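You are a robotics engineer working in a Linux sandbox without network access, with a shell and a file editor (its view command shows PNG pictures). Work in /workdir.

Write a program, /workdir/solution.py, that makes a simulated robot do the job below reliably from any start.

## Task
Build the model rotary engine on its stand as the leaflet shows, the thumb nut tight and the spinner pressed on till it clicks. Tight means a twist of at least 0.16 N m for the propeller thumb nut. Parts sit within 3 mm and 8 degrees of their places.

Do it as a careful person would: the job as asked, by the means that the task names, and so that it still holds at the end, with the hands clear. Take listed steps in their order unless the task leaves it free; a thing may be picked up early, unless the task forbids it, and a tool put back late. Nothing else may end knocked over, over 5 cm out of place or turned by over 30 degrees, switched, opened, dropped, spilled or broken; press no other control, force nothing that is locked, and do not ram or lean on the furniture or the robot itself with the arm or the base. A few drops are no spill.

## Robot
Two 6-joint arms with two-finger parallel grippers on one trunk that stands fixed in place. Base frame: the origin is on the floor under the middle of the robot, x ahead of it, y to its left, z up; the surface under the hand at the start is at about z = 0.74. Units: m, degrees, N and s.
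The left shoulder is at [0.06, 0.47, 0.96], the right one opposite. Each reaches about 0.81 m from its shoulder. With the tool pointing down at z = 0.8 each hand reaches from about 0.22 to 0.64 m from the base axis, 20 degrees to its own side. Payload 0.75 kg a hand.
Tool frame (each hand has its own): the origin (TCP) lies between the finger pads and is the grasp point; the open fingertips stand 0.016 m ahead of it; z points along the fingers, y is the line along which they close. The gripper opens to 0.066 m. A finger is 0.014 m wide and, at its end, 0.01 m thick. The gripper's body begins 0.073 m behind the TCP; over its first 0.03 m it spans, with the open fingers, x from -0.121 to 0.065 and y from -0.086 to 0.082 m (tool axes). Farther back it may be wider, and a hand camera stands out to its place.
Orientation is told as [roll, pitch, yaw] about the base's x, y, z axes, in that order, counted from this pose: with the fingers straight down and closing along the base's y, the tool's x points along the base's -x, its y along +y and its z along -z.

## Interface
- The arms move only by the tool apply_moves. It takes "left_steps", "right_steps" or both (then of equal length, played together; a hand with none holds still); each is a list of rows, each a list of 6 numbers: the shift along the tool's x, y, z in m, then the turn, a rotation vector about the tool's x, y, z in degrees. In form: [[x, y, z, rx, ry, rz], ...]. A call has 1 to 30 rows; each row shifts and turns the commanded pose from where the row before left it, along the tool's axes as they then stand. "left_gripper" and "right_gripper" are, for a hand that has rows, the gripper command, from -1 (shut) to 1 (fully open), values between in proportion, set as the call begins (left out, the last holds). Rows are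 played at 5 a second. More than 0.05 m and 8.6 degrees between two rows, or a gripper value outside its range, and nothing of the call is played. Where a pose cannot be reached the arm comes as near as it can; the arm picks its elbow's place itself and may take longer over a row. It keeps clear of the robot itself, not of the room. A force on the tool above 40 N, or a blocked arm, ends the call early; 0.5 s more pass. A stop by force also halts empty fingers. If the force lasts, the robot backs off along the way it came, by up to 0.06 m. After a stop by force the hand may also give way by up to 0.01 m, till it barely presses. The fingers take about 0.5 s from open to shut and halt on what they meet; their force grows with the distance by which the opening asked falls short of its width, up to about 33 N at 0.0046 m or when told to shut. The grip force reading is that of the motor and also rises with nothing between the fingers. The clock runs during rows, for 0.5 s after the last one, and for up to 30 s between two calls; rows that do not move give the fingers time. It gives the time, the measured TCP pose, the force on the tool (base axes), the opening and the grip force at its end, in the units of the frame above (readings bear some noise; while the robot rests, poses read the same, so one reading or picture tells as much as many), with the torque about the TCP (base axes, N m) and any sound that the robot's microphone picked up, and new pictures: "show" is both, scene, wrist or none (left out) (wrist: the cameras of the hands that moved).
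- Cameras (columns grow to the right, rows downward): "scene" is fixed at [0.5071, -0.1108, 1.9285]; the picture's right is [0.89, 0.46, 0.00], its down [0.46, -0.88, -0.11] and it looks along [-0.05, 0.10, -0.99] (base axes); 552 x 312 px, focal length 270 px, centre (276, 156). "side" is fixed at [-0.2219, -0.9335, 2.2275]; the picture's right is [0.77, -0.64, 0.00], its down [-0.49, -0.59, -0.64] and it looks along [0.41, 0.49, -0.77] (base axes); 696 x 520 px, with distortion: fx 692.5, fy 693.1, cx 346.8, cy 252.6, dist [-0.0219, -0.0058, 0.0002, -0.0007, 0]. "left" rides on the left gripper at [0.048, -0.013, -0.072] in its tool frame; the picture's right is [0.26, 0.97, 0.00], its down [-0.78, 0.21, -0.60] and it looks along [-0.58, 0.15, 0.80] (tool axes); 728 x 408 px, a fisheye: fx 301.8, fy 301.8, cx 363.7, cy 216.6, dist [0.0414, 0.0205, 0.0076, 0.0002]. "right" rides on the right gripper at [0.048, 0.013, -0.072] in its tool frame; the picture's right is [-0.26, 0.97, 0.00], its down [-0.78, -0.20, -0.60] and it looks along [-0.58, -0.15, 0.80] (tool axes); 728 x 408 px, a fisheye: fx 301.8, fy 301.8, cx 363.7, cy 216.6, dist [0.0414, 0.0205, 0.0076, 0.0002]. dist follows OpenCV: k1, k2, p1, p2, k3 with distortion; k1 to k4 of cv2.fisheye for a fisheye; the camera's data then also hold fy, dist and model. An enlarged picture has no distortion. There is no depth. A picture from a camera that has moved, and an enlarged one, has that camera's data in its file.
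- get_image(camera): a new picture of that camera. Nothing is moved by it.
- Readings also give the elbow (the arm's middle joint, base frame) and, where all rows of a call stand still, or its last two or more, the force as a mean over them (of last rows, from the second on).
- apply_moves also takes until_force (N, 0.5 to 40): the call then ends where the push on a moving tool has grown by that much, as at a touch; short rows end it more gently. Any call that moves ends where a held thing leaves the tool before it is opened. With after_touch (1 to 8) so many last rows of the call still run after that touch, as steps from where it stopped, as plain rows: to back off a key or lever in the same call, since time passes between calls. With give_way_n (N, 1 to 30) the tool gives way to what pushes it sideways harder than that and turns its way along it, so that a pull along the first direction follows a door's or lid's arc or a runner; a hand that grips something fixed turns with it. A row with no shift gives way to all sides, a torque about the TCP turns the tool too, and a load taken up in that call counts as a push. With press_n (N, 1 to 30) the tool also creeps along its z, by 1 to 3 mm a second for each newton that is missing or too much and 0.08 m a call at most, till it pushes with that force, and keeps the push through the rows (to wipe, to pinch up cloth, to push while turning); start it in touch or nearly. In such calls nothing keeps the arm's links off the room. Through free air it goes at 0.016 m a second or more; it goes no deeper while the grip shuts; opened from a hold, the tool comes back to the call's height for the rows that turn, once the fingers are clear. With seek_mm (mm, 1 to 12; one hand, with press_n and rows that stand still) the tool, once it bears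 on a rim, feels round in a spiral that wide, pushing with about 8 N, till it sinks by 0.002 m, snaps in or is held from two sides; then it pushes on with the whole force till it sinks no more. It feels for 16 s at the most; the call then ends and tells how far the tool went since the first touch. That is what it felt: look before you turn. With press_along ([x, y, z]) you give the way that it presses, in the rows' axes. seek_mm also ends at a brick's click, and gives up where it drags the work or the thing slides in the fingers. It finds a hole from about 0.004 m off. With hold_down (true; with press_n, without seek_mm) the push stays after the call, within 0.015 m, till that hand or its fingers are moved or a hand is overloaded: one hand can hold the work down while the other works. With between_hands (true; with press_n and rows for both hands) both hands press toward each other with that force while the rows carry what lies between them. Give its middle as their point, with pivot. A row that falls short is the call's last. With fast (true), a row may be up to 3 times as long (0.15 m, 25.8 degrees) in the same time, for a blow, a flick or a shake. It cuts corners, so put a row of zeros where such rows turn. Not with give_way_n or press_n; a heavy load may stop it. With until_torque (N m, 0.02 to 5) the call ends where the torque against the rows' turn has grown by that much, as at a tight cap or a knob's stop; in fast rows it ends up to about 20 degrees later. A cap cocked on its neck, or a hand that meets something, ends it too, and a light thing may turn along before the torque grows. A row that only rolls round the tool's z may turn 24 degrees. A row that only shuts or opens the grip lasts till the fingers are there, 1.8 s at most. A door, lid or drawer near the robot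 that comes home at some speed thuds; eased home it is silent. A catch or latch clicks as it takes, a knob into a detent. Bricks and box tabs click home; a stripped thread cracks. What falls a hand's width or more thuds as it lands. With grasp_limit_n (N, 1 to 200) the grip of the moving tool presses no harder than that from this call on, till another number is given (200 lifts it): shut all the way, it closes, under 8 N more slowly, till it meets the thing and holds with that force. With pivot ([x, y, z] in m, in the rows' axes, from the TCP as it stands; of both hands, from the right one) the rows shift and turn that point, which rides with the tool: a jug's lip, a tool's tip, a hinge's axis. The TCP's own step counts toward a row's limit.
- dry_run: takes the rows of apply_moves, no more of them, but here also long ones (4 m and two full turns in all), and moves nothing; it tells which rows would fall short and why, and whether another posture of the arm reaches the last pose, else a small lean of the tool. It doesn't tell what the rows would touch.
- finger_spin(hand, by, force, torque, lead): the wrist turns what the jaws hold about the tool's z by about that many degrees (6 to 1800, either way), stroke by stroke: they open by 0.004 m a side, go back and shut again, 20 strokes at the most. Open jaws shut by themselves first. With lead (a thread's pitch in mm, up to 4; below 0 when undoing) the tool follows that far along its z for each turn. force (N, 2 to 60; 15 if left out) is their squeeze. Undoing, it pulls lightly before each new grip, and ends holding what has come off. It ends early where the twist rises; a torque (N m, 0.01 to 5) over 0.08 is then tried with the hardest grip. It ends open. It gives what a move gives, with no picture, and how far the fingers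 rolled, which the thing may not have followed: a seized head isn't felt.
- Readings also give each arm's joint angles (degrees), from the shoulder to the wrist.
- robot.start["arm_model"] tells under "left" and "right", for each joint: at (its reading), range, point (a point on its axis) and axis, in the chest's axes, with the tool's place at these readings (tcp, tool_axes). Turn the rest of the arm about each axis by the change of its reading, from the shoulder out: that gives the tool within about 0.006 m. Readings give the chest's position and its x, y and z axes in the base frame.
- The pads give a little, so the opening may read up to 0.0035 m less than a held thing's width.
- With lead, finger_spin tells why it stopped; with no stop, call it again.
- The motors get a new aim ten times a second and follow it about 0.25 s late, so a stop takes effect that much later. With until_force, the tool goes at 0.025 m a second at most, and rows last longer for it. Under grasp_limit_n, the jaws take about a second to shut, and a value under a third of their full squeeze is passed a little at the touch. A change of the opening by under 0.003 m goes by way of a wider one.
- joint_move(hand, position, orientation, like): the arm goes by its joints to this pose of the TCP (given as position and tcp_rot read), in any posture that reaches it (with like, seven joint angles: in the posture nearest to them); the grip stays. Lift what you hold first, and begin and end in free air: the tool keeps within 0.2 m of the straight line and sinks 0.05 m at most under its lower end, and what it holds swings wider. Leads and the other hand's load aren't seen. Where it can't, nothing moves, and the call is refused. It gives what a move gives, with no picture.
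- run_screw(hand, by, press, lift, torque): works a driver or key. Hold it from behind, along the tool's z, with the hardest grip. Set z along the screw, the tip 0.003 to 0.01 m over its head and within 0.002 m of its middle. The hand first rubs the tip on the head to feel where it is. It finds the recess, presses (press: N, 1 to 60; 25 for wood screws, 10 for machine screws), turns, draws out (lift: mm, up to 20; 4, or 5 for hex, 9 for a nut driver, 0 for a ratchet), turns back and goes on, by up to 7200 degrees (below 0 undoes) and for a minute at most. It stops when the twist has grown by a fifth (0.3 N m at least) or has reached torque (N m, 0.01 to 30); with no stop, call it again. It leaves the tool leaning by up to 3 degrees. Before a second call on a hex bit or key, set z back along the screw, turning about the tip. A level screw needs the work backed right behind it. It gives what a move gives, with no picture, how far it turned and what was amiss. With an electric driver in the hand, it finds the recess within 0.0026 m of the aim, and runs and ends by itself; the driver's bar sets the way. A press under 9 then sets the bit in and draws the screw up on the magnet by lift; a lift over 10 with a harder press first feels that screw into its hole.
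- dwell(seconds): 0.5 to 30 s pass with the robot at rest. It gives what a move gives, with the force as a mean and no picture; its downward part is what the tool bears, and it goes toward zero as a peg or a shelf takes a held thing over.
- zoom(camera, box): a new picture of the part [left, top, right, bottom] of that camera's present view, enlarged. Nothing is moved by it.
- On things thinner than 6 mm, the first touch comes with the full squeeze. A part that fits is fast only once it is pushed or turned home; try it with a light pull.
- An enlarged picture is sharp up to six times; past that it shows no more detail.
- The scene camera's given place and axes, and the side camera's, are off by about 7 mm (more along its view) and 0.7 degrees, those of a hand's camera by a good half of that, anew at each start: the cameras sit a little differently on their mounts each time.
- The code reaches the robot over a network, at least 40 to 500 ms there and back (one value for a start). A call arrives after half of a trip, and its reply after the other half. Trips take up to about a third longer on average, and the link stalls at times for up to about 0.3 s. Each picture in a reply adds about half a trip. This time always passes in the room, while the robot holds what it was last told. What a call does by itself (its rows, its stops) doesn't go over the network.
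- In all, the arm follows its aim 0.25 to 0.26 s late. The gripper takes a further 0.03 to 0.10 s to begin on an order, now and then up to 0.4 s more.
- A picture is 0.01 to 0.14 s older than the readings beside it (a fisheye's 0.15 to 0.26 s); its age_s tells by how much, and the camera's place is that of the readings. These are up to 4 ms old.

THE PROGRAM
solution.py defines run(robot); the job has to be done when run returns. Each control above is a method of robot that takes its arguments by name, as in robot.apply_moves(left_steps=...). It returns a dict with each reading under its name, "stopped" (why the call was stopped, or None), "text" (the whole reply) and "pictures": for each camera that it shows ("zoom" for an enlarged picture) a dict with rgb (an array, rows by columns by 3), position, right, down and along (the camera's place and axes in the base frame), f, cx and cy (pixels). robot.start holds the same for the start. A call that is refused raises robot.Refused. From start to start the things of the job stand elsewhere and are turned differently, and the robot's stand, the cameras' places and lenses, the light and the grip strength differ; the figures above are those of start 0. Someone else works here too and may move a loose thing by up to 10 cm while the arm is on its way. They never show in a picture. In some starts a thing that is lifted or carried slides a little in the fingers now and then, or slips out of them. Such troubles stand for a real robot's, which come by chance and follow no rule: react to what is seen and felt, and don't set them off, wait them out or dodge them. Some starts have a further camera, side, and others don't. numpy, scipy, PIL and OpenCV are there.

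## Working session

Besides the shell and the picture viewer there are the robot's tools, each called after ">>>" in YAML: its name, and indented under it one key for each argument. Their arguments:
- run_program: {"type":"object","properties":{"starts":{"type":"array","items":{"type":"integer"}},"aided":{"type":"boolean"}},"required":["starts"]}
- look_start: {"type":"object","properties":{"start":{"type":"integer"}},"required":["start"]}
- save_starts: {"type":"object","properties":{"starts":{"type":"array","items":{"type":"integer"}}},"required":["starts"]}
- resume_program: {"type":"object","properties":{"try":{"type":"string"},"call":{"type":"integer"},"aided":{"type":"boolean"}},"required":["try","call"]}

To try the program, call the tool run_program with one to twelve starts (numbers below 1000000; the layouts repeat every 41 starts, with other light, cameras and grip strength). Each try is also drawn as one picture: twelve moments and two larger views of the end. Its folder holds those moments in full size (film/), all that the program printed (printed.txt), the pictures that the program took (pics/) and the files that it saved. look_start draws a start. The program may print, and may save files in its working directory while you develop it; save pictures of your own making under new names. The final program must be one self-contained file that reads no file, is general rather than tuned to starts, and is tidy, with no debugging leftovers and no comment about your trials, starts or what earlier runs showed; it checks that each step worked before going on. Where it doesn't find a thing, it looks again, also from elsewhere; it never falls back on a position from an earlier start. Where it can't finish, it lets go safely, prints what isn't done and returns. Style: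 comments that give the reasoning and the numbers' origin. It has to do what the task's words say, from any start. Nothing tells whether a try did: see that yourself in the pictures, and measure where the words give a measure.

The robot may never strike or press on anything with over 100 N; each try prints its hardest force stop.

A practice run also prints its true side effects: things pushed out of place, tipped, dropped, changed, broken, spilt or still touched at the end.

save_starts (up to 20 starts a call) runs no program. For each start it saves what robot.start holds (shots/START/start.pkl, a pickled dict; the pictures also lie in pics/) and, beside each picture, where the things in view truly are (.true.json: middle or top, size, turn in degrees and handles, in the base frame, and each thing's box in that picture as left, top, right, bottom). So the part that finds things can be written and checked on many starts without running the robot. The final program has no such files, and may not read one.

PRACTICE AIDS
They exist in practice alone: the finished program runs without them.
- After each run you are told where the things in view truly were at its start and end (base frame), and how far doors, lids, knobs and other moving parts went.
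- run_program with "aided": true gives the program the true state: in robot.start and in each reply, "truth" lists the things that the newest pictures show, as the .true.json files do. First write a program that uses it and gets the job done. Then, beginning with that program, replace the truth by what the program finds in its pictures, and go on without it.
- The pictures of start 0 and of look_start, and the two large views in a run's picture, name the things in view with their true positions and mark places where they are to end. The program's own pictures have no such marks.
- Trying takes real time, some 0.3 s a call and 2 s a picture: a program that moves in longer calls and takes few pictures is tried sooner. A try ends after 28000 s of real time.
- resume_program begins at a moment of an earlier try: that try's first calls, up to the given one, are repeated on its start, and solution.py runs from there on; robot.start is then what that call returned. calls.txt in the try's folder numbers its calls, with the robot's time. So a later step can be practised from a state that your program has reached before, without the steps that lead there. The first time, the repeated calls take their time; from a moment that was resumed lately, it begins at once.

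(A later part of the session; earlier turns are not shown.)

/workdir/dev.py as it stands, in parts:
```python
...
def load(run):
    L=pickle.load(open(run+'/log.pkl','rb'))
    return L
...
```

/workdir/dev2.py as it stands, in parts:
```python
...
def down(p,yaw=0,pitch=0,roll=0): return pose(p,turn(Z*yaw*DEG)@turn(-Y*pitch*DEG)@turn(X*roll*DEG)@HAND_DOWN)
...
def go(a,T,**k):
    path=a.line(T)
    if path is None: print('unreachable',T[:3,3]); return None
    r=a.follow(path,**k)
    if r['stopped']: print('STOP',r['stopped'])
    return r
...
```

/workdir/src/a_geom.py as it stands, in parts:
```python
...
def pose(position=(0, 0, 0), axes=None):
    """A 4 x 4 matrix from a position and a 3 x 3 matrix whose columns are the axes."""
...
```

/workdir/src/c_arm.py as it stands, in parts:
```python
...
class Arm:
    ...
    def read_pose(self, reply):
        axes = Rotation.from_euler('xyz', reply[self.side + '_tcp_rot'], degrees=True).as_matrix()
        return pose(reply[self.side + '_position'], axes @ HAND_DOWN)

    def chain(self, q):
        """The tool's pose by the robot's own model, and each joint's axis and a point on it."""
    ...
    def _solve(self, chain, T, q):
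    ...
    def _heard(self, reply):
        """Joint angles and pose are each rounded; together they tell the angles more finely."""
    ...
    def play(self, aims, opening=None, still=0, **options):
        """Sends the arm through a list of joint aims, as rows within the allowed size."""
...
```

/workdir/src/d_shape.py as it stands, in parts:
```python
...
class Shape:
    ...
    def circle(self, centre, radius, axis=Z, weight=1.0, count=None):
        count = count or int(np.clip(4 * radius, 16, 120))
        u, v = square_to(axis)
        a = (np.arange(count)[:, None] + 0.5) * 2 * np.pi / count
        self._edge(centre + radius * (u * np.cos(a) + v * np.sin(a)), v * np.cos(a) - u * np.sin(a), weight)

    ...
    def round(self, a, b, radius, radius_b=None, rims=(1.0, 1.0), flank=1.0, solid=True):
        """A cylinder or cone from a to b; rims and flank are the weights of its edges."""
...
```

>>> run_program:
  starts: [4,8]
  aided: true

```text
start 4: the program ran to its end; ended at 209 s after 218 calls; force stops 0; side effects: none; picture: runs/009_start4/film.png
truly, at the start (base frame, m): mounting ring middle [0.439, 0.454, 0.755], turned 132.0 degrees; intake pipe ring middle [0.653, 0.446, 0.757], turned 103.0 degrees; crankcase middle [0.585, -0.049, 0.759], turned -90.0 degrees; finned cylinder middle [0.382, 0.383, 0.763], turned -175.0 degrees; finned cylinder middle [0.326, 0.264, 0.763], turned -177.0 degrees; finned cylinder middle [0.373, 0.11, 0.763], turned 93.0 degrees; finned cylinder middle [0.44, 0.582, 0.754], turned 1.0 degrees; finned cylinder middle [0.46, 0.242, 0.763], turned -69.0 degrees; finned cylinder middle [0.308, 0.376, 0.763], turned -144.0 degrees; finned cylinder middle [0.333, 0.527, 0.763], turned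 -99.0 degrees; finned cylinder middle [0.454, 0.341, 0.763], turned 18.0 degrees; finned cylinder middle [0.511, 0.572, 0.76], turned 95.0 degrees; crankcase cover middle [0.485, -0.054, 0.754], turned -90.0 degrees; push rod ring middle [0.582, -0.292, 0.756], turned -122.0 degrees; propeller boss middle [0.333, -0.171, 0.754], turned 87.0 degrees; wooden propeller middle [0.394, -0.091, 0.756], turned -89.0 degrees
truly, at the end (base frame, m): mounting ring middle [0.439, 0.454, 0.755], turned 132.0 degrees; intake pipe ring middle [0.653, 0.446, 0.757], turned 103.0 degrees; crankcase middle [0.585, -0.049, 0.759], turned -90.0 degrees; finned cylinder middle [0.382, 0.383, 0.763], turned -175.0 degrees; finned cylinder middle [0.326, 0.264, 0.763], turned -177.0 degrees; finned cylinder middle [0.373, 0.11, 0.763], turned 93.0 degrees; finned cylinder middle [0.44, 0.582, 0.754], turned 1.0 degrees; finned cylinder middle [0.46, 0.242, 0.763], turned -69.0 degrees; finned cylinder middle [0.308, 0.376, 0.763], turned -144.0 degrees; finned cylinder middle [0.333, 0.527, 0.763], turned -99.0 degrees; finned cylinder middle [0.454, 0.341, 0.763], turned 18.0 degrees; finned cylinder middle [0.511, 0.572, 0.76], turned 95.0 degrees; crankcase cover middle [0.485, -0.054, 0.754], turned -90.0 degrees; push rod ring middle [0.582, -0.292, 0.756], turned -122.0 degrees; propeller boss middle [0.333, -0.171, 0.754], turned 87.0 degrees; wooden propeller middle [0.394, -0.091, 0.756], turned -89.0 degrees
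-1.9, -4.5, -0.9]
right_torque: [0.01, -0.03, -0.04]
right_opening: 0.0661
right_gripper_force: 0.0
right_joint angles: [58.7, 54.6, 0.0, 20.0, 0.1, 106.4, 58.5]
right_elbow: [0.2045, -0.2309, 1.0845]
chest position: [0.0, 0.0002, 0.96]
chest axes: [[1.0, 0.0, 0.0], [0.0, 1.0, 0.0], [0.0, 0.0, 1.0]] [ 0.13 -1.11  0.29  0.17  0.26  0.08]
MISMATCH [-0.2  -3.13 -0.41 -0.17 -0.49 -0.28] [ 52.26  43.95  50.14 -21.74  59.1   38.04] ["right joints allow a turn about the tool's z of: [130.0, -210.0]"]
MISMATCH [ 2.58  1.03 -0.34 -2.2   1.85  3.45] [ 12.07 -32.21 130.7    3.16  78.76  10.72] ["right joints allow a turn about the tool's z of: [160.0, -180.0]"]

start 8: the program ran to its end; ended at 232 s after 218 calls; force stops 0; side effects: none; picture: runs/009_start8/film.png
truly, at the start (base frame, m): mounting ring middle [0.615, 0.284, 0.755], turned 8.0 degrees; intake pipe ring middle [0.566, 0.526, 0.757], turned -173.0 degrees; crankcase middle [0.607, 0.001, 0.759], turned -94.0 degrees; finned cylinder middle [0.346, 0.535, 0.763], turned 89.0 degrees; finned cylinder middle [0.52, 0.264, 0.763], turned 151.0 degrees; finned cylinder middle [0.501, 0.33, 0.763], turned 38.0 degrees; finned cylinder middle [0.427, 0.503, 0.763], turned -153.0 degrees; finned cylinder middle [0.341, 0.433, 0.763], turned 11.0 degrees; finned cylinder middle [0.389, 0.239, 0.763], turned -75.0 degrees; finned cylinder middle [0.439, 0.588, 0.753], turned 114.0 degrees; finned cylinder middle [0.513, 0.387, 0.763], turned -12.0 degrees; finned cylinder middle [0.629, 0.386, 0.763], turned 73.0 degrees; crankcase cover middle [0.329, -0.269, 0.754], turned -150.0 degrees; push rod ring middle [0.635, -0.231, 0.756], turned -144.0 degrees; propeller boss middle [0.388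, -0.017, 0.754], turned 16.0 degrees; wooden propeller middle [0.333, 0.208, 0.757], turned 88.0 degrees
truly, at the end (base frame, m): mounting ring middle [0.615, 0.284, 0.755], turned 8.0 degrees; intake pipe ring middle [0.566, 0.526, 0.757], turned -173.0 degrees; crankcase middle [0.607, 0.001, 0.759], turned -94.0 degrees; finned cylinder middle [0.346, 0.535, 0.763], turned 89.0 degrees; finned cylinder middle [0.52, 0.264, 0.763], turned 151.0 degrees; finned cylinder middle [0.501, 0.33, 0.763], turned 38.0 degrees; finned cylinder middle [0.427, 0.503, 0.763], turned -153.0 degrees; finned cylinder middle [0.341, 0.433, 0.763], turned 11.0 degrees; finned cylinder middle [0.389, 0.239, 0.763], turned -75.0 degrees; finned cylinder middle [0.439, 0.588, 0.753], turned 114.0 degrees; finned cylinder middle [0.513, 0.387, 0.763], turned -12.0 degrees; finned cylinder middle [0.629, 0.386, 0.763], turned 73.0 degrees; crankcase cover middle [0.329, -0.269, 0.754], turned -150.0 degrees; push rod ring middle [0.635, -0.231, 0.756], turned -144.0 degrees; propeller boss middle [0.388, -0.017, 0.754], turned 16.0 degrees; wooden propeller middle [0.333, 0.208, 0.757], turned 88.0 degrees
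.0, 5.5, 3.6]
right_torque: [-0.16, 0.09, 0.0]
right_opening: 0.0661
right_gripper_force: 0.1
right_joint angles: [54.7, 29.9, 0.0, 61.0, 0.0, 89.8, 54.6]
right_elbow: [0.1758, -0.3043, 1.1902]
chest position: [-0.0, 0.0, 0.9601]
chest axes: [[1.0, 0.0001, 0.0], [-0.0001, 1.0, 0.0], [0.0, 0.0, 1.0]] [-0.13 -0.98  0.15 -0.07 -0.18 -0.03]
MISMATCH [-0.04 -3.18 -0.36 -0.28 -0.45  0.09] [ 51.4   42.94  48.82 -22.7   58.38  36.5 ] ["right joints allow a turn about the tool's z of: [130.0, -210.0]"]
MISMATCH [ 2.46  1.18 -0.27 -2.26  1.6   3.21] [ 12.16 -32.42 130.66   3.18  79.    10.92] ["right joints allow a turn about the tool's z of: [160.0, -180.0]"]
```

View /workdir/v/s14.png

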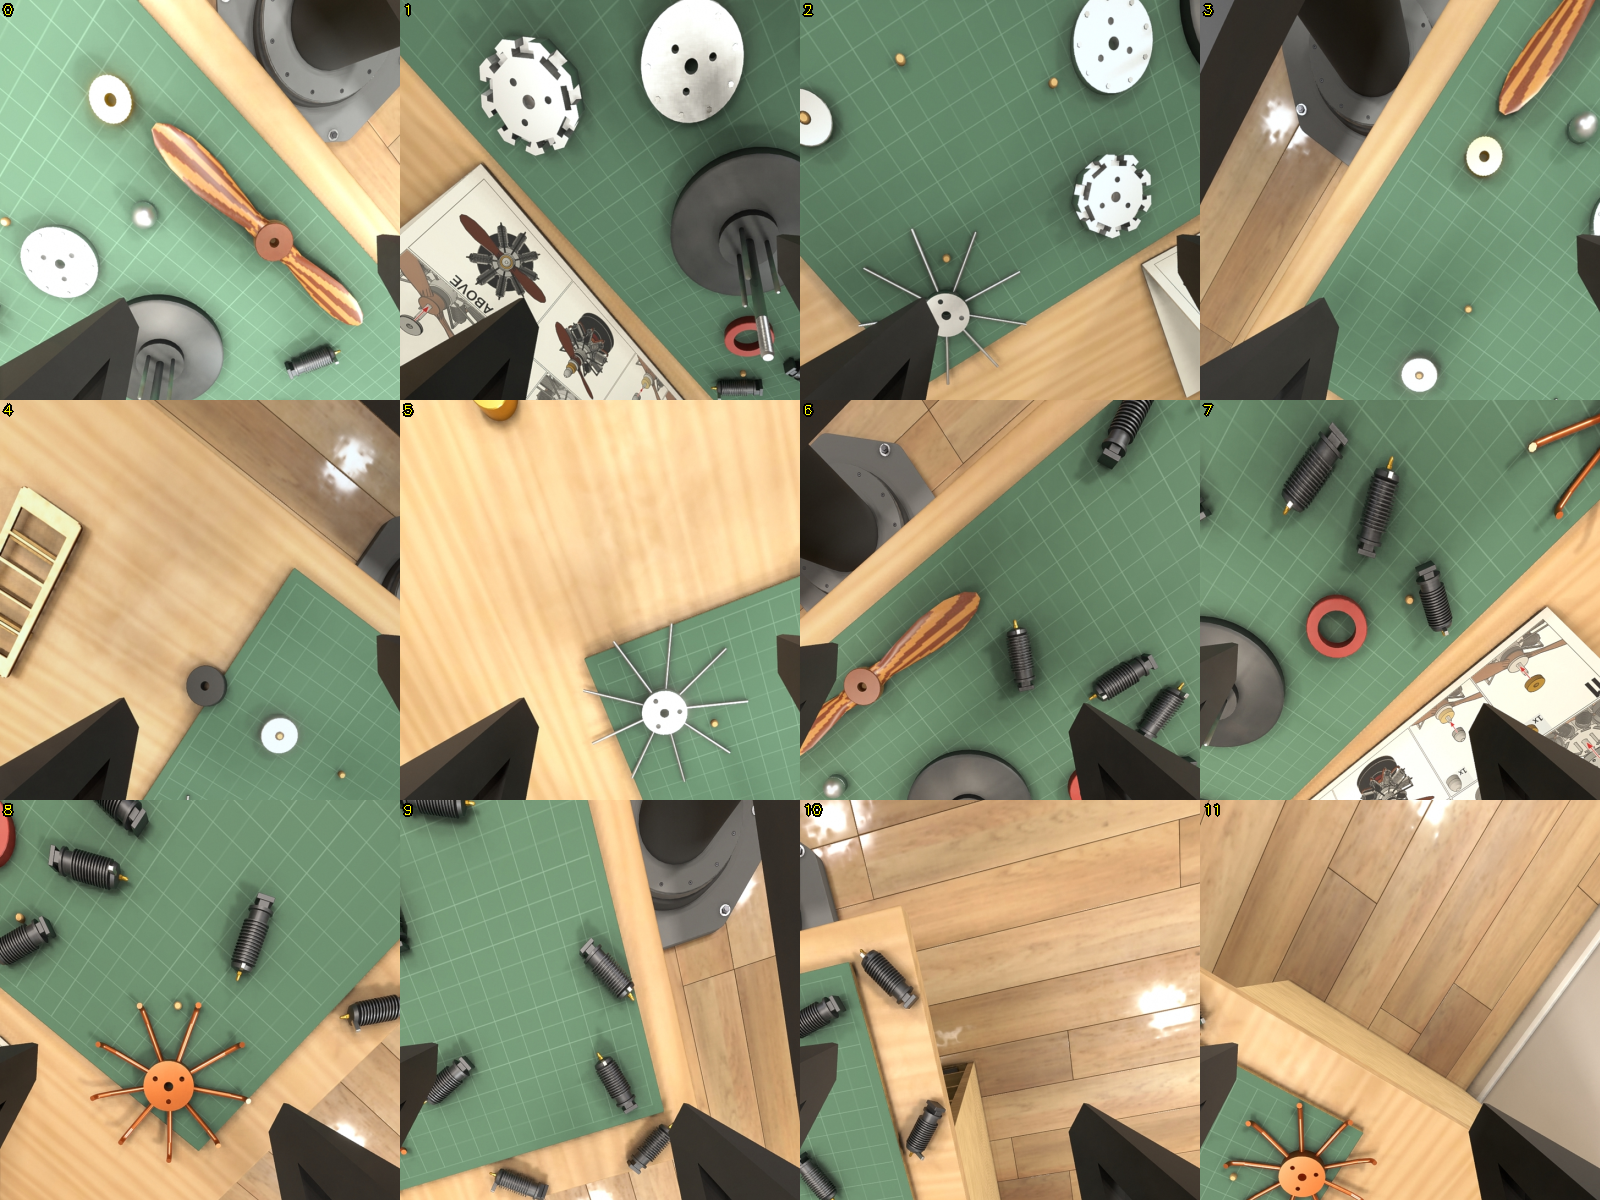

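```bash
cd /workdir; python3 -c "import matplotlib" ; cat > t3.py <<'E'
from dev2 import *
im=np.full((4*260,6*270,3),255,np.uint8)
for s,col in((4,(200,0,0)),(8,(0,0,200))):
    log=pickle.load(open('runs/009_start%d/log.pkl'%s,'rb')); n=len(log)//4
    for k in range(4):
        L=log[k*n:(k+1)*n]; A=np.array([l[3] for l in L])/DEG; Q=np.array([l[4] for l in L])/DEG; q0=A[8]
        for j in range(6):
            sc=np.array([.3,1,.6,1,.4,.8])[j]
            P=np.c_[(A[:,j]-q0[j])/sc*55+135+270*j,-(Q[:,j]-q0[j])/sc*45+130+260*k]
            cv2.polylines(im,[np.int32(P)],False,col,1,cv2.LINE_AA)
            for p in P: cv2.circle(im,tuple(np.int32(p)),2,col,-1)
            cv2.drawMarker(im,(135+270*j,130+260*k),(0,0,0),0,200)
        d=A-Q; print(s,k,q0.round(0),'up',d[13:17].mean(0),'down',d[32:36].mean(0),'hold',Q[19]-Q[16])
        if k==1 and s==4: print(np.c_[A-q0,Q-q0][30:])
cv2.imwrite('v/a.png',im)
E
python3 t3.py
```

```text
4 0 [ 25.  21. 108.   0.  51.   0.] up [ 0.11 -0.23  0.32  0.18 -0.03  0.02] down [-0.2  -2.17 -0.43 -0.03 -0.39 -0.39] hold [-0.02  0.1   0.1   0.04  0.04 -0.02]
4 1 [45. 36. 59.  0. 55. -0.] up [ 0.12 -0.37 -0.33  0.32  0.08  0.06] down [-0.21 -2.81 -0.58  0.06 -0.15 -0.44] hold [ 0.04  0.1   0.   -0.01 -0.    0.07]
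[[-0.23 -0.75 -0.45 -0.75 -0.3  -0.6   0.01  2.15  0.12 -0.75 -0.29 -0.1 ]
 [-0.3  -1.   -0.6  -1.   -0.4  -0.8  -0.11  1.93  0.15 -0.73 -0.24 -0.81]
 [-0.38 -1.25 -0.75 -1.25 -0.5  -1.   -0.21  1.77 -0.1  -1.04 -0.25 -0.81]
 [-0.45 -1.5  -0.9  -1.5  -0.6  -1.2  -0.23  1.2  -0.5  -1.64 -0.48 -0.81]
 [-0.52 -1.75 -1.05 -1.75 -0.7  -1.4  -0.27  1.11 -0.48 -1.92 -0.58 -0.87]
 [-0.6  -2.   -1.2  -2.   -0.8  -1.6  -0.4   0.65 -0.51 -2.15 -0.69 -0.95]
 [-0.6  -2.   -1.2  -2.   -0.8  -1.6  -0.41  0.63 -0.5  -2.15 -0.71 -0.95]
 [ 0.    0.    0.    0.    0.    0.   -0.23  0.69  0.69 -0.16 -0.7  -0.43]
 [ 0.    0.    0.    0.    0.    0.   -0.15  0.68  0.92 -0.13 -0.65 -0.31]
 [ 0.    0.    0.    0.    0.    0.   -0.14  0.66  1.   -0.13 -0.67 -0.31]
 [ 0.6   2.    1.2   2.    0.8   1.6   0.44  1.81  2.28  1.56  0.01  1.2 ]
 [ 0.    0.    0.    0.    0.    0.    0.12  1.75  1.69  0.09 -0.1   0.27]
 [ 0.    0.    0.    0.    0.    0.    0.08  1.75  1.64  0.06 -0.09 -0.03]
 [-0.3  -1.   -0.6  -1.   -0.4  -0.8  -0.23  1.59  0.81 -0.81 -0.2  -0.8 ]
 [-0.3  -1.   -0.6  -1.   -0.4  -0.8  -0.28  1.54  0.69 -0.86 -0.2  -0.81]
 [ 0.3   1.    0.6   1.    0.4   0.8  -0.11  1.52  1.06  0.84  0.03  0.26]
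 [ 0.3   1.    0.6   1.    0.4   0.8  -0.07  1.54  1.2   0.89  0.07  0.31]
 [ 0.45  1.5   0.9   1.5   0.6   1.2   0.04  1.59  1.39  1.37  0.19  0.88]
 [ 0.    0.    0.    0.    0.    0.    0.01  1.53  1.43  0.37 -0.07 -0.11]
 [ 0.    0.    0.    0.    0.    0.   -0.01  1.52  1.21  0.24 -0.08 -0.12]]
4 2 [ 35.   6. 132.  -0.  42. -65.] up [-0.05  0.04  0.06  0.08  0.23 -0.14] down [-0.   -1.9  -0.62 -0.13  0.04 -0.01] hold [-0.01  0.18  0.09 -0.04  0.06  0.01]
4 3 [ 52.  42.  50. -21.  59.  39.] up [ 0.14 -0.04 -0.8   0.12  0.28  0.07] down [ 0.03  0.09 -0.21 -0.05  0.33  0.01] hold [ 0.04  0.05  0.09 -0.02  0.02  0.04]
8 0 [ 25.  21. 108.  -0.  51.   0.] up [ 0.21 -0.03 -0.06  0.09  0.21  0.12] down [-0.06 -2.08 -0.8  -0.26 -0.43  0.07] hold [0.   0.05 0.07 0.01 0.03 0.  ]
8 1 [45. 36. 59. -0. 55. -0.] up [ 0.14 -0.08 -0.53  0.02 -0.08  0.07] down [-0.06 -2.59 -1.16 -0.28 -0.1  -0.02] hold [ 0.    0.02  0.06  0.12  0.06 -0.13]
8 2 [ 35.   6. 131.   0.  42. -65.] up [0.05 0.07 0.19 0.04 0.09 0.04] down [-0.19 -1.91 -0.7  -0.09 -0.14 -0.21] hold [0.06 0.09 0.07 0.05 0.05 0.17]
8 3 [ 52.  42.  50. -21.  59.  39.] up [0.12 2.82 0.09 0.37 0.59 0.14] down [-0.18  0.11 -0.22  0.08  0.29 -0.14] hold [-0.    0.06  0.01  0.03  0.02  0.  ]Traceback (most recent call last):
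  File "<string>", line 1, in <module>
    import matplotlib
ModuleNotFoundError: No module named 'matplotlib'
```

View /workdir/v/a.png

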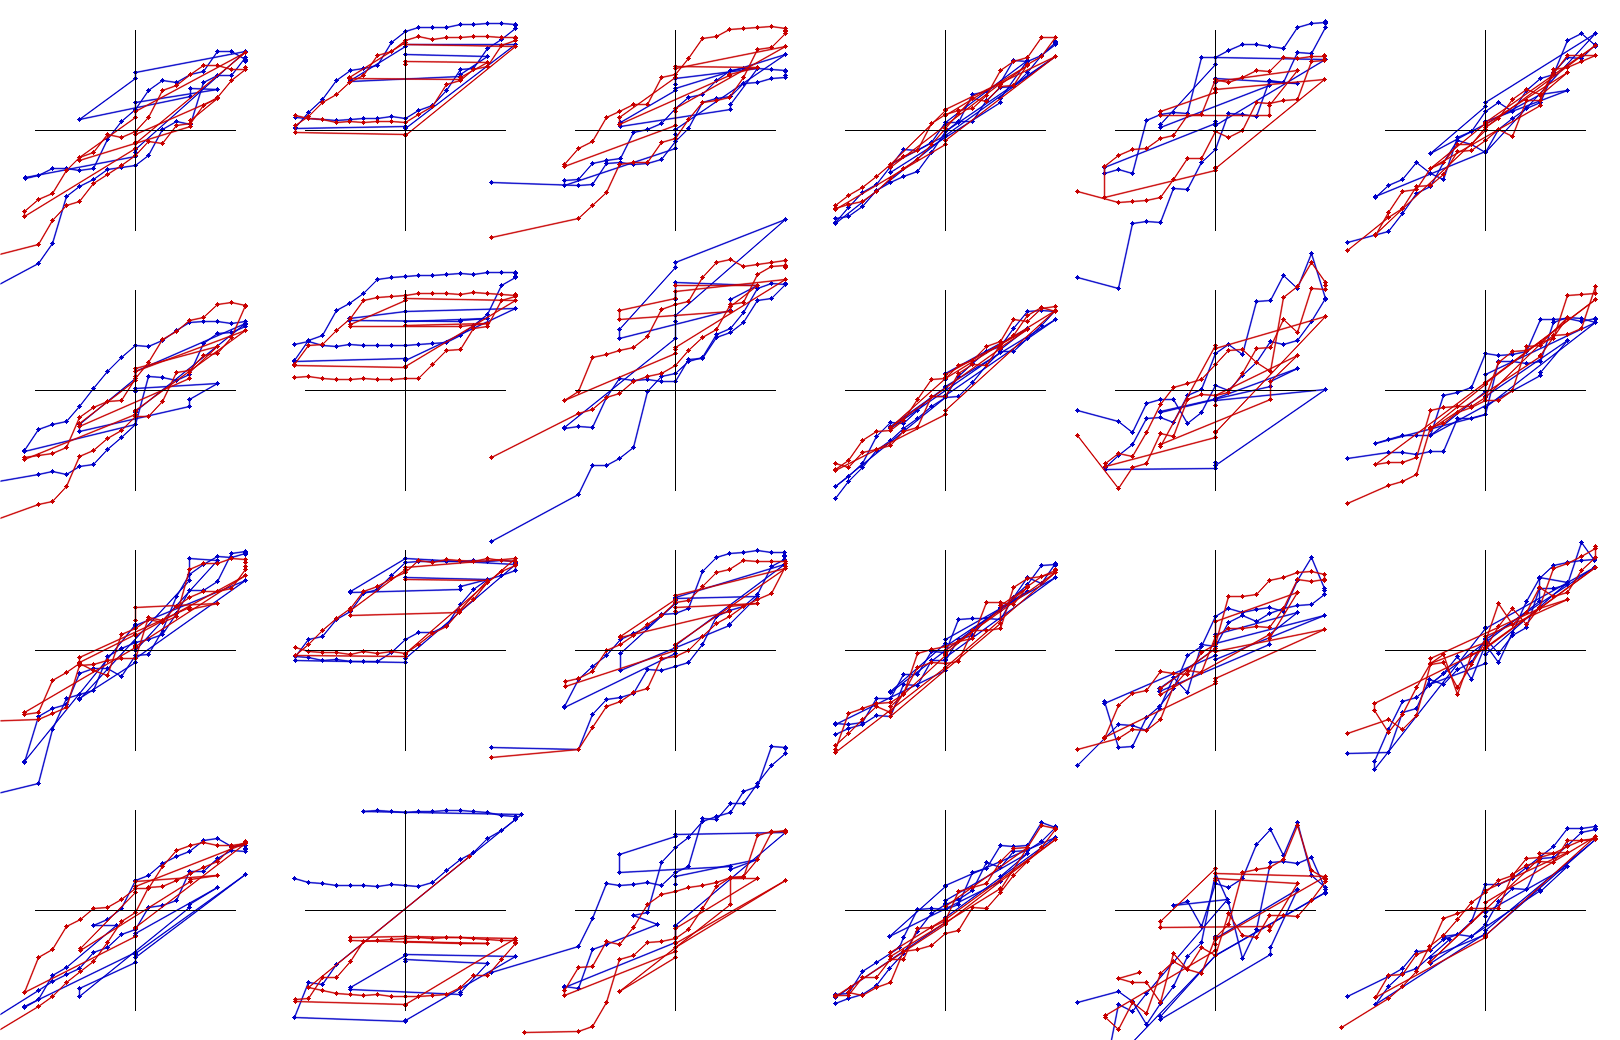

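```bash
cd /workdir; cat > solution.py <<'E'
import sys,time; sys.path.insert(0,'/workdir')
from dev2 import *
def run(robot):
    mat=pose([0,0,0.749]); L,R=Arm(robot,'left',mat),Arm(robot,'right',mat); log=[]
    for a,sg in((L,1),(R,-1)):
        p=[0.25,sg*0.42,1.0]; r=robot.joint_move(hand=a.side,position=p,orientation=[0,0,0]); a._heard(r)
        a.command=pose(p,HAND_DOWN); a.aim=a._solve(a.chain,a.command,a.q); a.slack[1]=-1.1*DEG
    def step(a,aims,tag,**k):
        r=a.play(aims,**k); log.append((a.side,tag,r['clock'],a.aim.copy(),a.q.copy(),a.read_pose(r),r[a.side+'_joint angles']))
    a=L; T=down([0.48,0.05,0.2],-45,25); go(a,T,still=3); q0=a.aim.copy(); E=np.eye(6)*DEG
    for i in range(6): step(a,[],'zero')
    for i in range(4): r=robot.dwell(seconds=1); a._heard(r); log.append((a.side,'dwell',r['clock'],a.aim.copy(),a.q.copy(),a.read_pose(r),r[a.side+'_joint angles']))
    for i in range(12): step(a,[a.aim+E[0]*0.02],'waist.02')
    for i in range(8): step(a,[a.aim+E[0]*0.1],'waist.1')
    for i in range(8): step(a,[a.aim+E[0]*0.5],'waist.5')
    for i in range(8): step(a,[a.aim+E[5]*2],'roll2')
    q1=a.aim.copy()
    for i in range(8): step(a,[q1-E[0]*2-E[5]*3,q1],'outback',still=2)
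    for i in range(14): step(a,[a.aim+E[2]*0.1],'elbow.1')
    for i in range(10): step(a,[a.aim+E[4]*0.1],'pitch.1')
    for i in range(10): step(a,[a.aim+E[4]*0.05,a.aim+E[4]*0.1],'pitch.1x2',still=2)
    pickle.dump(log,open('log.pkl','wb'))
E
```

```text
(no output)
```

>>> run_program:
  starts: [4]
  aided: true

```text
start 4: the program ran to its end; ended at 94 s after 91 calls; force stops 0; side effects: none; picture: runs/010_start4/film.png
truly, at the start (base frame, m): mounting ring middle [0.439, 0.454, 0.755], turned 132.0 degrees; intake pipe ring middle [0.653, 0.446, 0.757], turned 103.0 degrees; crankcase middle [0.585, -0.049, 0.759], turned -90.0 degrees; finned cylinder middle [0.382, 0.383, 0.763], turned -175.0 degrees; finned cylinder middle [0.326, 0.264, 0.763], turned -177.0 degrees; finned cylinder middle [0.373, 0.11, 0.763], turned 93.0 degrees; finned cylinder middle [0.44, 0.582, 0.754], turned 1.0 degrees; finned cylinder middle [0.46, 0.242, 0.763], turned -69.0 degrees; finned cylinder middle [0.308, 0.376, 0.763], turned -144.0 degrees; finned cylinder middle [0.333, 0.527, 0.763], turned -99.0 degrees; finned cylinder middle [0.454, 0.341, 0.763], turned 18.0 degrees; finned cylinder middle [0.511, 0.572, 0.76], turned 95.0 degrees; crankcase cover middle [0.485, -0.054, 0.754], turned -90.0 degrees; push rod ring middle [0.582, -0.292, 0.756], turned -122.0 degrees; propeller boss middle [0.333, -0.171, 0.754], turned 87.0 degrees; wooden propeller middle [0.394, -0.091, 0.756], turned -89.0 degrees
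truly, at the end (base frame, m): mounting ring middle [0.439, 0.454, 0.755], turned 132.0 degrees; intake pipe ring middle [0.653, 0.446, 0.757], turned 103.0 degrees; crankcase middle [0.585, -0.049, 0.759], turned -90.0 degrees; finned cylinder middle [0.382, 0.383, 0.763], turned -175.0 degrees; finned cylinder middle [0.326, 0.264, 0.763], turned -177.0 degrees; finned cylinder middle [0.373, 0.11, 0.763], turned 93.0 degrees; finned cylinder middle [0.44, 0.582, 0.754], turned 1.0 degrees; finned cylinder middle [0.46, 0.242, 0.763], turned -69.0 degrees; finned cylinder middle [0.308, 0.376, 0.763], turned -144.0 degrees; finned cylinder middle [0.333, 0.527, 0.763], turned -99.0 degrees; finned cylinder middle [0.454, 0.341, 0.763], turned 18.0 degrees; finned cylinder middle [0.511, 0.572, 0.76], turned 95.0 degrees; crankcase cover middle [0.485, -0.054, 0.754], turned -90.0 degrees; push rod ring middle [0.582, -0.292, 0.756], turned -122.0 degrees; propeller boss middle [0.333, -0.171, 0.754], turned 87.0 degrees; wooden propeller middle [0.394, -0.091, 0.756], turned -89.0 degrees
```

```bash
cd /workdir; cat > t3.py <<'E'
from dev2 import *
log=pickle.load(open('runs/010_start4/log.pkl','rb'))
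for p,l in zip(log,log[1:]): print('%-9s %6.1f'%(l[1],l[2]),(l[4]-p[4])/DEG,(l[5][:3,3]-p[5][:3,3])/MM)
E
python3 t3.py
```

```text
zero         9.3 [ 0.02  0.01 -0.01  0.   -0.01  0.01] [-0.1 -0.2  0. ]
zero        10.1 [ 0.01  0.01  0.   -0.01 -0.    0.01] [ 0.   0.  -0.1]
zero        11.0 [ 0.01  0.02 -0.01  0.   -0.01  0.  ] [ 0.  -0.1 -0.1]
zero        11.8 [ 0.01  0.02 -0.01  0.   -0.01  0.  ] [ 0.  -0.1 -0.1]
zero        12.6 [-0.    0.02 -0.02  0.    0.01 -0.  ] [ 0.   0.  -0.1]
dwell       14.2 [ 0.01  0.    0.05  0.   -0.09  0.  ] [ 0.  -0.1 -0.2]
dwell       15.8 [-0.01  0.02 -0.01  0.05 -0.01 -0.02] [ 0.  -0.1 -0.1]
dwell       17.4 [ 0.01  0.01  0.   -0.   -0.   -0.04] [-0.1 -0.1 -0.1]
dwell       19.0 [ 0.    0.02  0.01  0.04 -0.01 -0.01] [-0.1 -0.1 -0.2]
waist.02    19.9 [ 0.01  0.01 -0.01  0.   -0.01  0.  ] [ 0.  -0.1  0. ]
waist.02    20.7 [ 0.    0.01  0.   -0.   -0.   -0.  ] [ 0.   0.  -0.1]
waist.02    21.5 [ 0.01  0.01 -0.01  0.   -0.01  0.  ] [ 0.  -0.1  0. ]
waist.02    22.3 [ 0.01  0.03 -0.05  0.    0.03  0.  ] [ 0.  -0.1  0. ]
waist.02    23.1 [ 0.01  0.03 -0.04  0.    0.    0.01] [ 0.  -0.2  0. ]
waist.02    23.9 [ 0.01  0.    0.01 -0.01  0.    0.01] [-0.1  0.  -0.1]
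waist.02    24.7 [ 0.01 -0.01  0.01  0.    0.01  0.  ] [-0.1  0.   0. ]
waist.02    25.6 [ 0.03  0.01 -0.03  0.01 -0.01  0.01] [-0.1 -0.4  0.1]
waist.02    26.4 [ 0.01  0.01 -0.01  0.   -0.01  0.  ] [ 0.  -0.1  0. ]
waist.02    27.2 [ 0.01  0.01 -0.01  0.   -0.01  0.  ] [ 0.  -0.1  0. ]
waist.02    28.0 [ 0.03 -0.   -0.01  0.   -0.   -0.03] [-0.2 -0.3  0.1]
waist.02    28.8 [ 0.02  0.03 -0.02 -0.01  0.03  0.01] [-0.2 -0.1 -0.2]
waist.1     29.6 [ 0.03  0.01 -0.34  0.02  0.49 -0.27] [-0.4 -0.2  1.4]
waist.1     30.4 [ 0.01  0.01 -0.03  0.   -0.01  0.  ] [ 0.1 -0.2  0.1]
waist.1     31.3 [ 0.09 -0.   -0.03 -0.    0.07 -0.  ] [-0.8 -0.5  0.1]
waist.1     32.1 [ 0.2   0.02 -0.02 -0.02 -0.01  0.06] [-1.3 -1.5  0. ]
waist.1     32.9 [ 0.12  0.    0.04  0.01 -0.05  0.05] [-0.9 -0.9 -0.2]
waist.1     33.7 [ 0.03  0.    0.05 -0.   -0.39 -0.23] [ 0.5 -0.9  0.2]
waist.1     34.5 [ 0.11  0.06  0.   -0.01 -0.03  0.01] [-0.7 -0.8 -0.6]
waist.1     35.3 [ 0.15  0.   -0.02  0.01 -0.    0.02] [-1.1 -1.2  0.1]
waist.5     36.2 [ 0.51 -0.01  0.03 -0.05  0.25  0.21] [-4.4 -2.9 -0.4]
waist.5     37.0 [ 0.58  0.02 -0.07 -0.07  0.06  0.06] [-4.2 -4.   0.1]
waist.5     37.8 [ 0.46  0.06 -0.07 -0.    0.    0.03] [-3.3 -3.4 -0.2]
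waist.5     38.7 [ 0.51  0.02  0.02 -0.05 -0.01  0.02] [-3.9 -3.4 -0.3]
waist.5     39.5 [ 0.36 -0.01 -0.    0.29 -0.06 -0.24] [-3.3 -3.2  0.2]
waist.5     40.3 [ 0.67  0.02  0.01 -0.12 -0.01  0.07] [-5.  -4.3 -0.3]
waist.5     41.1 [ 0.5  -0.    0.02 -0.09 -0.09  0.02] [-3.6 -3.3  0. ]
waist.5     42.2 [ 0.4   0.03 -0.06  0.22  0.2   0.13] [-3.9 -2.8 -0.1]
roll2       43.0 [ 0.09  0.03 -0.03 -0.03 -0.18  1.48] [-0.2 -1.   0.1]
roll2       43.8 [-0.   -0.02  0.06  0.03  0.07  2.28] [-0.3  0.3 -0.3]
roll2       44.6 [-0.    0.03 -0.08 -0.05 -0.11  1.63] [ 0.5 -0.4  0.3]
roll2       45.4 [ 0.04 -0.02  0.07  0.02 -0.01  2.36] [-0.5 -0.1 -0.2]
roll2       46.2 [ 0.01  0.02 -0.02  0.01  0.08  1.44] [-0.2  0.  -0.2]
roll2       47.1 [ 0.02 -0.02  0.01  0.01  0.05  2.27] [-0.3  0.   0.1]
roll2       47.9 [ 0.01  0.05  0.34 -0.01 -0.4   2.21] [-0.1  0.1 -2.2]
roll2       48.7 [-0.02 -0.05  0.07  0.01  0.37  1.89] [-0.8  1.3 -0.4]
outback     50.1 [-0.26  0.01 -0.07  0.17  0.15 -0.31] [1.6 1.5 0.2]
outback     51.5 [ 0.09 -0.01 -0.03 -0.13 -0.02  0.12] [-0.3 -0.5  0.3]
outback     53.0 [ 0.26  0.05 -0.03 -0.27 -0.24  0.71] [-0.9 -1.9  0. ]
outback     54.5 [-0.12  0.02 -0.01  0.01  0.08 -0.2 ] [ 0.8  1.  -0.3]
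outback     55.9 [-0.11 -0.   -0.01  0.24 -0.02 -0.31] [0.4 0.2 0.1]
outback     57.3 [-0.18 -0.02 -0.02  0.07  0.01 -0.15] [1.3 1.  0.3]
outback     58.7 [ 0.05 -0.    0.   -0.13 -0.01 -0.04] [-0.1 -0.1  0. ]
outback     60.1 [ 0.05 -0.   -0.03  0.18  0.01 -0.07] [-0.7 -0.7  0.2]
elbow.1     61.0 [ 0.07  0.02 -0.02 -0.04 -0.02  0.09] [-0.4 -0.5  0. ]
elbow.1     61.8 [ 0.03  0.02 -0.    0.03 -0.18 -0.  ] [ 0.1 -0.7  0.1]
elbow.1     62.6 [ 0.06  0.01  0.16 -0.13  0.01  0.17] [-0.7  0.4 -1.2]
elbow.1     63.4 [ 0.    0.03 -0.04  0.01  0.07  0.  ] [-0.1  0.  -0.2]
elbow.1     64.2 [ 0.   -0.04  0.39 -0.01 -0.11  0.01] [-0.8  1.  -2. ]
elbow.1     65.1 [ 0.01  0.01  0.01  0.   -0.    0.  ] [-0.1  0.  -0.2]
elbow.1     65.9 [ 0.    0.06 -0.   -0.03  0.32 -0.01] [-0.6  0.8 -1. ]
elbow.1     66.7 [ 0.01  0.01 -0.01  0.   -0.01  0.  ] [ 0.  -0.1  0. ]
elbow.1     67.5 [ 0.01 -0.01  0.01  0.    0.01  0.  ] [-0.1  0.   0. ]
elbow.1     68.3 [ 0.    0.02  0.01 -0.   -0.01 -0.  ] [ 0.   0.  -0.2]
elbow.1     69.1 [ 0.02 -0.02  0.36 -0.08 -0.22  0.03] [-0.5  0.6 -1.8]
elbow.1     70.0 [-0.01 -0.03  0.2   0.01  0.22 -0.03] [-0.9  1.3 -1.3]
elbow.1     70.8 [0. 0. 0. 0. 0. 0.] [0. 0. 0.]
elbow.1     71.6 [-0.    0.02  0.01  0.01  0.03  0.  ] [-0.1  0.1 -0.3]
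pitch.1     72.4 [-0.01 -0.01  0.09 -0.04 -0.02  0.  ] [ 0.   0.4 -0.5]
pitch.1     73.2 [0.   0.   0.02 0.01 0.04 0.  ] [-0.2  0.1 -0.2]
pitch.1     74.1 [ 0.01  0.    0.23  0.01 -0.04 -0.04] [-0.7  0.6 -1.5]
pitch.1     75.0 [ 0.   -0.    0.06  0.27  0.31  0.  ] [-1.4  0.4 -0.7]
pitch.1     75.8 [-0.   -0.01  0.   -0.11 -0.02 -0.02] [0.3 0.2 0.1]
pitch.1     76.6 [ 0.01  0.01 -0.01  0.   -0.01  0.  ] [ 0.  -0.1  0. ]
pitch.1     77.4 [-0.01  0.01  0.02 -0.   -0.   -0.  ] [ 0.   0.1 -0.2]
pitch.1     78.2 [-0.03 -0.03 -0.39  0.02  0.79 -0.05] [-0.4  0.8  1.8]
pitch.1     79.1 [ 0.01 -0.   -0.   -0.05 -0.    0.02] [0. 0. 0.]
pitch.1     79.9 [-0.    0.01 -0.02 -0.   -0.01 -0.  ] [ 0.1 -0.1  0.1]
pitch.1x2   81.3 [ 0.01  0.02 -0.04 -0.02  0.03  0.06] [0. 0. 0.]
pitch.1x2   82.7 [ 0.01  0.02  0.   -0.04 -0.    0.01] [ 0.   0.  -0.2]
pitch.1x2   84.1 [-0.01 -0.02  0.07  0.02  0.11 -0.04] [-0.4  0.5 -0.4]
pitch.1x2   85.5 [ 0.01  0.04 -0.04  0.    0.03  0.  ] [ 0.  -0.1 -0.2]
pitch.1x2   87.0 [ 0.    0.02 -0.02  0.01  0.04  0.  ] [-0.1  0.  -0.1]
pitch.1x2   88.4 [ 0.    0.01  0.01 -0.04  0.    0.01] [ 0.   0.1 -0.2]
pitch.1x2   89.8 [ 0.04 -0.01  0.04 -0.08  0.02  0.04] [-0.3  0.1 -0.2]
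pitch.1x2   91.2 [ 0.04 -0.01  0.05 -0.    0.09  0.08] [-0.6  0.1 -0.3]
pitch.1x2   92.6 [ 0.01 -0.    0.05  0.    0.01  0.01] [-0.3  0.1 -0.3]
pitch.1x2   94.0 [ 0.    0.02  0.01  0.2   0.62 -0.01] [-1.8  1.2 -1. ]
```

```bash
cd /workdir; cat > solution.py <<'E'
import sys,time; sys.path.insert(0,'/workdir')
from dev2 import *
def run(robot):
    mat=pose([0,0,0.749]); L,R=Arm(robot,'left',mat),Arm(robot,'right',mat); log=[]
    for a,sg in((L,1),(R,-1)):
        p=[0.25,sg*0.42,1.0]; r=robot.joint_move(hand=a.side,position=p,orientation=[0,0,0]); a._heard(r)
        a.command=pose(p,HAND_DOWN); a.aim=a._solve(a.chain,a.command,a.q); a.slack[1]=-1.1*DEG
    def note(tag,r): a._heard(r); log.append((a.side,tag,r['clock'],a.aim.copy(),a.q.copy(),a.read_pose(r),r[a.side+'_joint angles']))
    def step(a,aims,tag,**k): note(tag,a.play(aims,**k))
    a=L; T=down([0.48,0.05,0.25],-45,25); go(a,T,still=3); q0=a.aim.copy(); E=np.eye(6)*DEG; D=np.array([1,0,1,1,1,1])*DEG
    def back(): a.play([q0-D,q0],still=2)
    for size,n in ((0.005,28),(0.015,20),(0.04,8),(0.1,3),(0.3,1)):
        back()
        for i in range(10): step(a,[a.aim+D*size*(k+1) for k in range(n)],'tiny%g'%size,still=2)
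    back()
    for i in range(10): step(a,[a.aim+D*0.3],'until',still=2,until_force=35)
    back()
    for i in range(10): step(a,[a.aim+D*0.3],'still8',still=8)
    back()
    for i in range(10):
        a.aim=a.aim+D*0.3; a.command=a.chain(a.aim)[0]; e=Rotation.from_matrix(a.command[:3,:3]@HAND_DOWN).as_euler('xyz',degrees=True)
        note('jm',robot.joint_move(hand='left',position=a.command[:3,3].tolist(),orientation=e.tolist()))
    pickle.dump(log,open('log.pkl','wb'))
    print(robot.dry_run(left_steps=[[0,0,0.01,0,0,0]])['text'][:600])
E
```

```text
(no output)
```

>>> run_program:
  starts: [8]
  aided: true

```text
start 8: the program ran to its end; ended at 246 s after 92 calls; force stops 0; side effects: none; picture: runs/011_start8/film.png
truly, at the start (base frame, m): mounting ring middle [0.615, 0.284, 0.755], turned 8.0 degrees; intake pipe ring middle [0.566, 0.526, 0.757], turned -173.0 degrees; crankcase middle [0.607, 0.001, 0.759], turned -94.0 degrees; finned cylinder middle [0.346, 0.535, 0.763], turned 89.0 degrees; finned cylinder middle [0.52, 0.264, 0.763], turned 151.0 degrees; finned cylinder middle [0.501, 0.33, 0.763], turned 38.0 degrees; finned cylinder middle [0.427, 0.503, 0.763], turned -153.0 degrees; finned cylinder middle [0.341, 0.433, 0.763], turned 11.0 degrees; finned cylinder middle [0.389, 0.239, 0.763], turned -75.0 degrees; finned cylinder middle [0.439, 0.588, 0.753], turned 114.0 degrees; finned cylinder middle [0.513, 0.387, 0.763], turned -12.0 degrees; finned cylinder middle [0.629, 0.386, 0.763], turned 73.0 degrees; crankcase cover middle [0.329, -0.269, 0.754], turned -150.0 degrees; push rod ring middle [0.635, -0.231, 0.756], turned -144.0 degrees; propeller boss middle [0.388, -0.017, 0.754], turned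 16.0 degrees; wooden propeller middle [0.333, 0.208, 0.757], turned 88.0 degrees
truly, at the end (base frame, m): mounting ring middle [0.615, 0.284, 0.755], turned 8.0 degrees; intake pipe ring middle [0.566, 0.526, 0.757], turned -173.0 degrees; crankcase middle [0.607, 0.001, 0.759], turned -94.0 degrees; finned cylinder middle [0.346, 0.535, 0.763], turned 89.0 degrees; finned cylinder middle [0.52, 0.264, 0.763], turned 151.0 degrees; finned cylinder middle [0.501, 0.33, 0.763], turned 38.0 degrees; finned cylinder middle [0.427, 0.503, 0.763], turned -153.0 degrees; finned cylinder middle [0.341, 0.433, 0.763], turned 11.0 degrees; finned cylinder middle [0.389, 0.239, 0.763], turned -75.0 degrees; finned cylinder middle [0.439, 0.588, 0.753], turned 114.0 degrees; finned cylinder middle [0.513, 0.387, 0.763], turned -12.0 degrees; finned cylinder middle [0.629, 0.386, 0.763], turned 73.0 degrees; crankcase cover middle [0.329, -0.269, 0.754], turned -150.0 degrees; push rod ring middle [0.635, -0.231, 0.756], turned -144.0 degrees; propeller boss middle [0.388, -0.017, 0.754], turned 16.0 degrees; wooden propeller middle [0.333, 0.208, 0.757], turned 88.0 degrees
MISMATCH [-0.34 -1.86  3.16 -0.2  -2.25  0.12] [46.36 33.87 55.61  1.88 67.92  0.1 ] ["left joints allow a turn about the tool's z of: [170.0, -170.0]"]
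MISMATCH [-0.17 -2.32  3.02 -0.25 -1.9   0.26] [47.09 35.09 53.14  2.69 70.38  0.41] ["left joints allow a turn about the tool's z of: [170.0, -170.0]"]
MISMATCH [-0.04 -2.85  2.85 -0.43 -1.19 -0.5 ] [47.62 34.86 57.47  3.67 68.42  2.29] ["left joints allow a turn about the tool's z of: [170.0, -170.0]"]
every row is in reach
```

```bash
cd /workdir; cat > t3.py <<'E'
from dev2 import *
log=pickle.load(open('runs/011_start8/log.pkl','rb'))
for k in range(0,len(log),10):
    L=log[k:k+10]; d=np.array([(l[3]-l[4])/DEG for l in L]); print(L[0][1],'dt %.1f'%(L[5][2]-L[4][2]),'sd',d[2:].std(0),'mean',d[2:].mean(0)); print(d[:,[0,2,3,4,5]].T)
E
python3 t3.py
```

```text
tiny0.005 dt 6.8 sd [0.08 0.22 0.83 0.15 0.65 0.14] mean [-0.06 -1.37  1.14 -0.13 -0.76  0.12]
[[-0.05 -0.01 -0.03 -0.16 -0.2   0.   -0.01  0.02 -0.13  0.  ]
 [ 0.01  0.42  1.59  1.92  2.22  0.    0.36  1.33  1.69  0.  ]
 [ 0.3  -0.11  0.01 -0.07 -0.35  0.   -0.05 -0.23 -0.38  0.  ]
 [-0.41 -0.57 -1.51 -1.45 -1.46  0.    0.07 -0.81 -0.9   0.  ]
 [-0.08  0.13  0.23  0.05  0.28  0.   -0.09  0.18  0.33  0.  ]]
tiny0.015 dt 5.2 sd [0.04 0.71 0.76 0.19 0.33 0.19] mean [-0.   -2.18  1.13 -0.05 -0.03 -0.19]
[[-0.   -0.04 -0.07  0.    0.05 -0.01 -0.03  0.    0.01  0.04]
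 [ 0.17  0.62  0.93  1.24  1.34  1.97  2.47  0.    0.39  0.72]
 [-0.13 -0.13  0.07 -0.35 -0.33 -0.14 -0.03  0.    0.19  0.18]
 [ 0.39 -0.28  0.07 -0.04  0.15 -0.34 -0.72  0.    0.41  0.23]
 [-0.08 -0.22 -0.21 -0.21 -0.22 -0.44 -0.52  0.    0.04 -0.01]]
tiny0.04 dt 2.7 sd [0.04 0.14 0.17 0.14 0.11 0.12] mean [ 0.17 -2.84  0.23  0.05  0.69  0.18]
[[ 0.08  0.09  0.18  0.15  0.11  0.16  0.22  0.15  0.13  0.23]
 [ 0.87  0.37  0.37  0.27  0.47  0.07  0.39  0.26  0.1  -0.06]
 [-0.02 -0.12 -0.19 -0.04  0.26  0.18  0.13 -0.08  0.14 -0.03]
 [ 0.15  0.75  0.56  0.65  0.57  0.77  0.61  0.84  0.69  0.83]
 [ 0.23  0.22  0.26  0.15 -0.    0.02  0.23  0.12  0.27  0.37]]
tiny0.1 dt 1.8 sd [0.05 0.07 0.12 0.12 0.23 0.18] mean [ 0.23 -2.42  0.1  -0.09  1.    0.43]
[[ 0.13  0.24  0.25  0.18  0.16  0.27  0.24  0.18  0.26  0.3 ]
 [-0.03 -0.23  0.12  0.05  0.02 -0.07  0.2   0.34  0.17  0.01]
 [ 0.17 -0.05 -0.27  0.05  0.03  0.06 -0.05 -0.17 -0.23 -0.15]
 [ 1.16  0.97  0.55  0.95  1.26  1.04  0.88  0.86  1.15  1.33]
 [ 0.11  0.39  0.37  0.24  0.16  0.27  0.68  0.59  0.6   0.57]]
tiny0.3 dt 1.3 sd [0.05 0.05 0.23 0.13 0.21 0.12] mean [ 0.26 -2.21  0.08 -0.09  0.91  0.39]
[[ 0.34  0.29  0.23  0.22  0.26  0.33  0.25  0.16  0.27  0.32]
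 [-0.14  0.17  0.34 -0.03 -0.12 -0.25  0.04  0.33  0.4  -0.05]
 [-0.33 -0.33 -0.05 -0.03 -0.22 -0.12 -0.13  0.2  -0.25 -0.14]
 [ 0.93  0.96  0.73  1.03  0.97  1.26  1.04  0.73  0.55  0.98]
 [ 0.71  0.62  0.5   0.38  0.46  0.49  0.31  0.11  0.39  0.47]]
until dt 1.3 sd [0.07 0.03 0.11 0.13 0.13 0.1 ] mean [ 0.25 -2.05  0.06 -0.08  0.96  0.43]
[[ 0.29  0.25  0.25  0.15  0.18  0.35  0.22  0.27  0.33  0.26]
 [-0.14 -0.08  0.01  0.13 -0.05  0.07 -0.17  0.14  0.09  0.23]
 [-0.18 -0.08 -0.01 -0.18  0.09 -0.18 -0.26  0.04 -0.22  0.06]
 [ 1.16  0.84  1.11  0.93  1.13  0.74  1.06  0.86  0.9   0.92]
 [ 0.47  0.3   0.27  0.47  0.4   0.59  0.47  0.44  0.48  0.3 ]]
still8 dt 2.5 sd [0.06 0.04 0.21 0.13 0.19 0.11] mean [ 0.18 -1.87 -0.21 -0.01  0.97  0.24]
[[ 0.14  0.18  0.08  0.18  0.14  0.27  0.21  0.15  0.17  0.27]
 [-0.17 -0.57 -0.63 -0.32 -0.21 -0.11  0.1  -0.31 -0.16 -0.04]
 [ 0.14 -0.07 -0.02  0.07  0.13 -0.26  0.02 -0.02  0.13 -0.14]
 [ 1.01  1.35  1.16  1.27  1.05  0.74  0.69  1.02  0.94  0.87]
 [ 0.27  0.28  0.09  0.19  0.18  0.48  0.3   0.2   0.19  0.29]]
jm dt 1.0 sd [0.06 0.04 0.16 0.13 0.17 0.15] mean [ 0.17 -1.72 -0.24  0.16  0.38  0.12]
[[ 0.22  0.2   0.14  0.24  0.22  0.23  0.16  0.05  0.18  0.11]
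 [-0.38 -0.17 -0.25 -0.46 -0.28 -0.41 -0.36 -0.04 -0.15 -0.01]
 [ 0.08  0.15  0.08 -0.01  0.07  0.17  0.26  0.34  0.07  0.35]
 [ 0.31  0.22  0.43  0.53  0.34  0.52  0.62  0.16  0.34  0.09]
 [ 0.41  0.36  0.28  0.28  0.17  0.17 -0.02 -0.19  0.18  0.09]]
```

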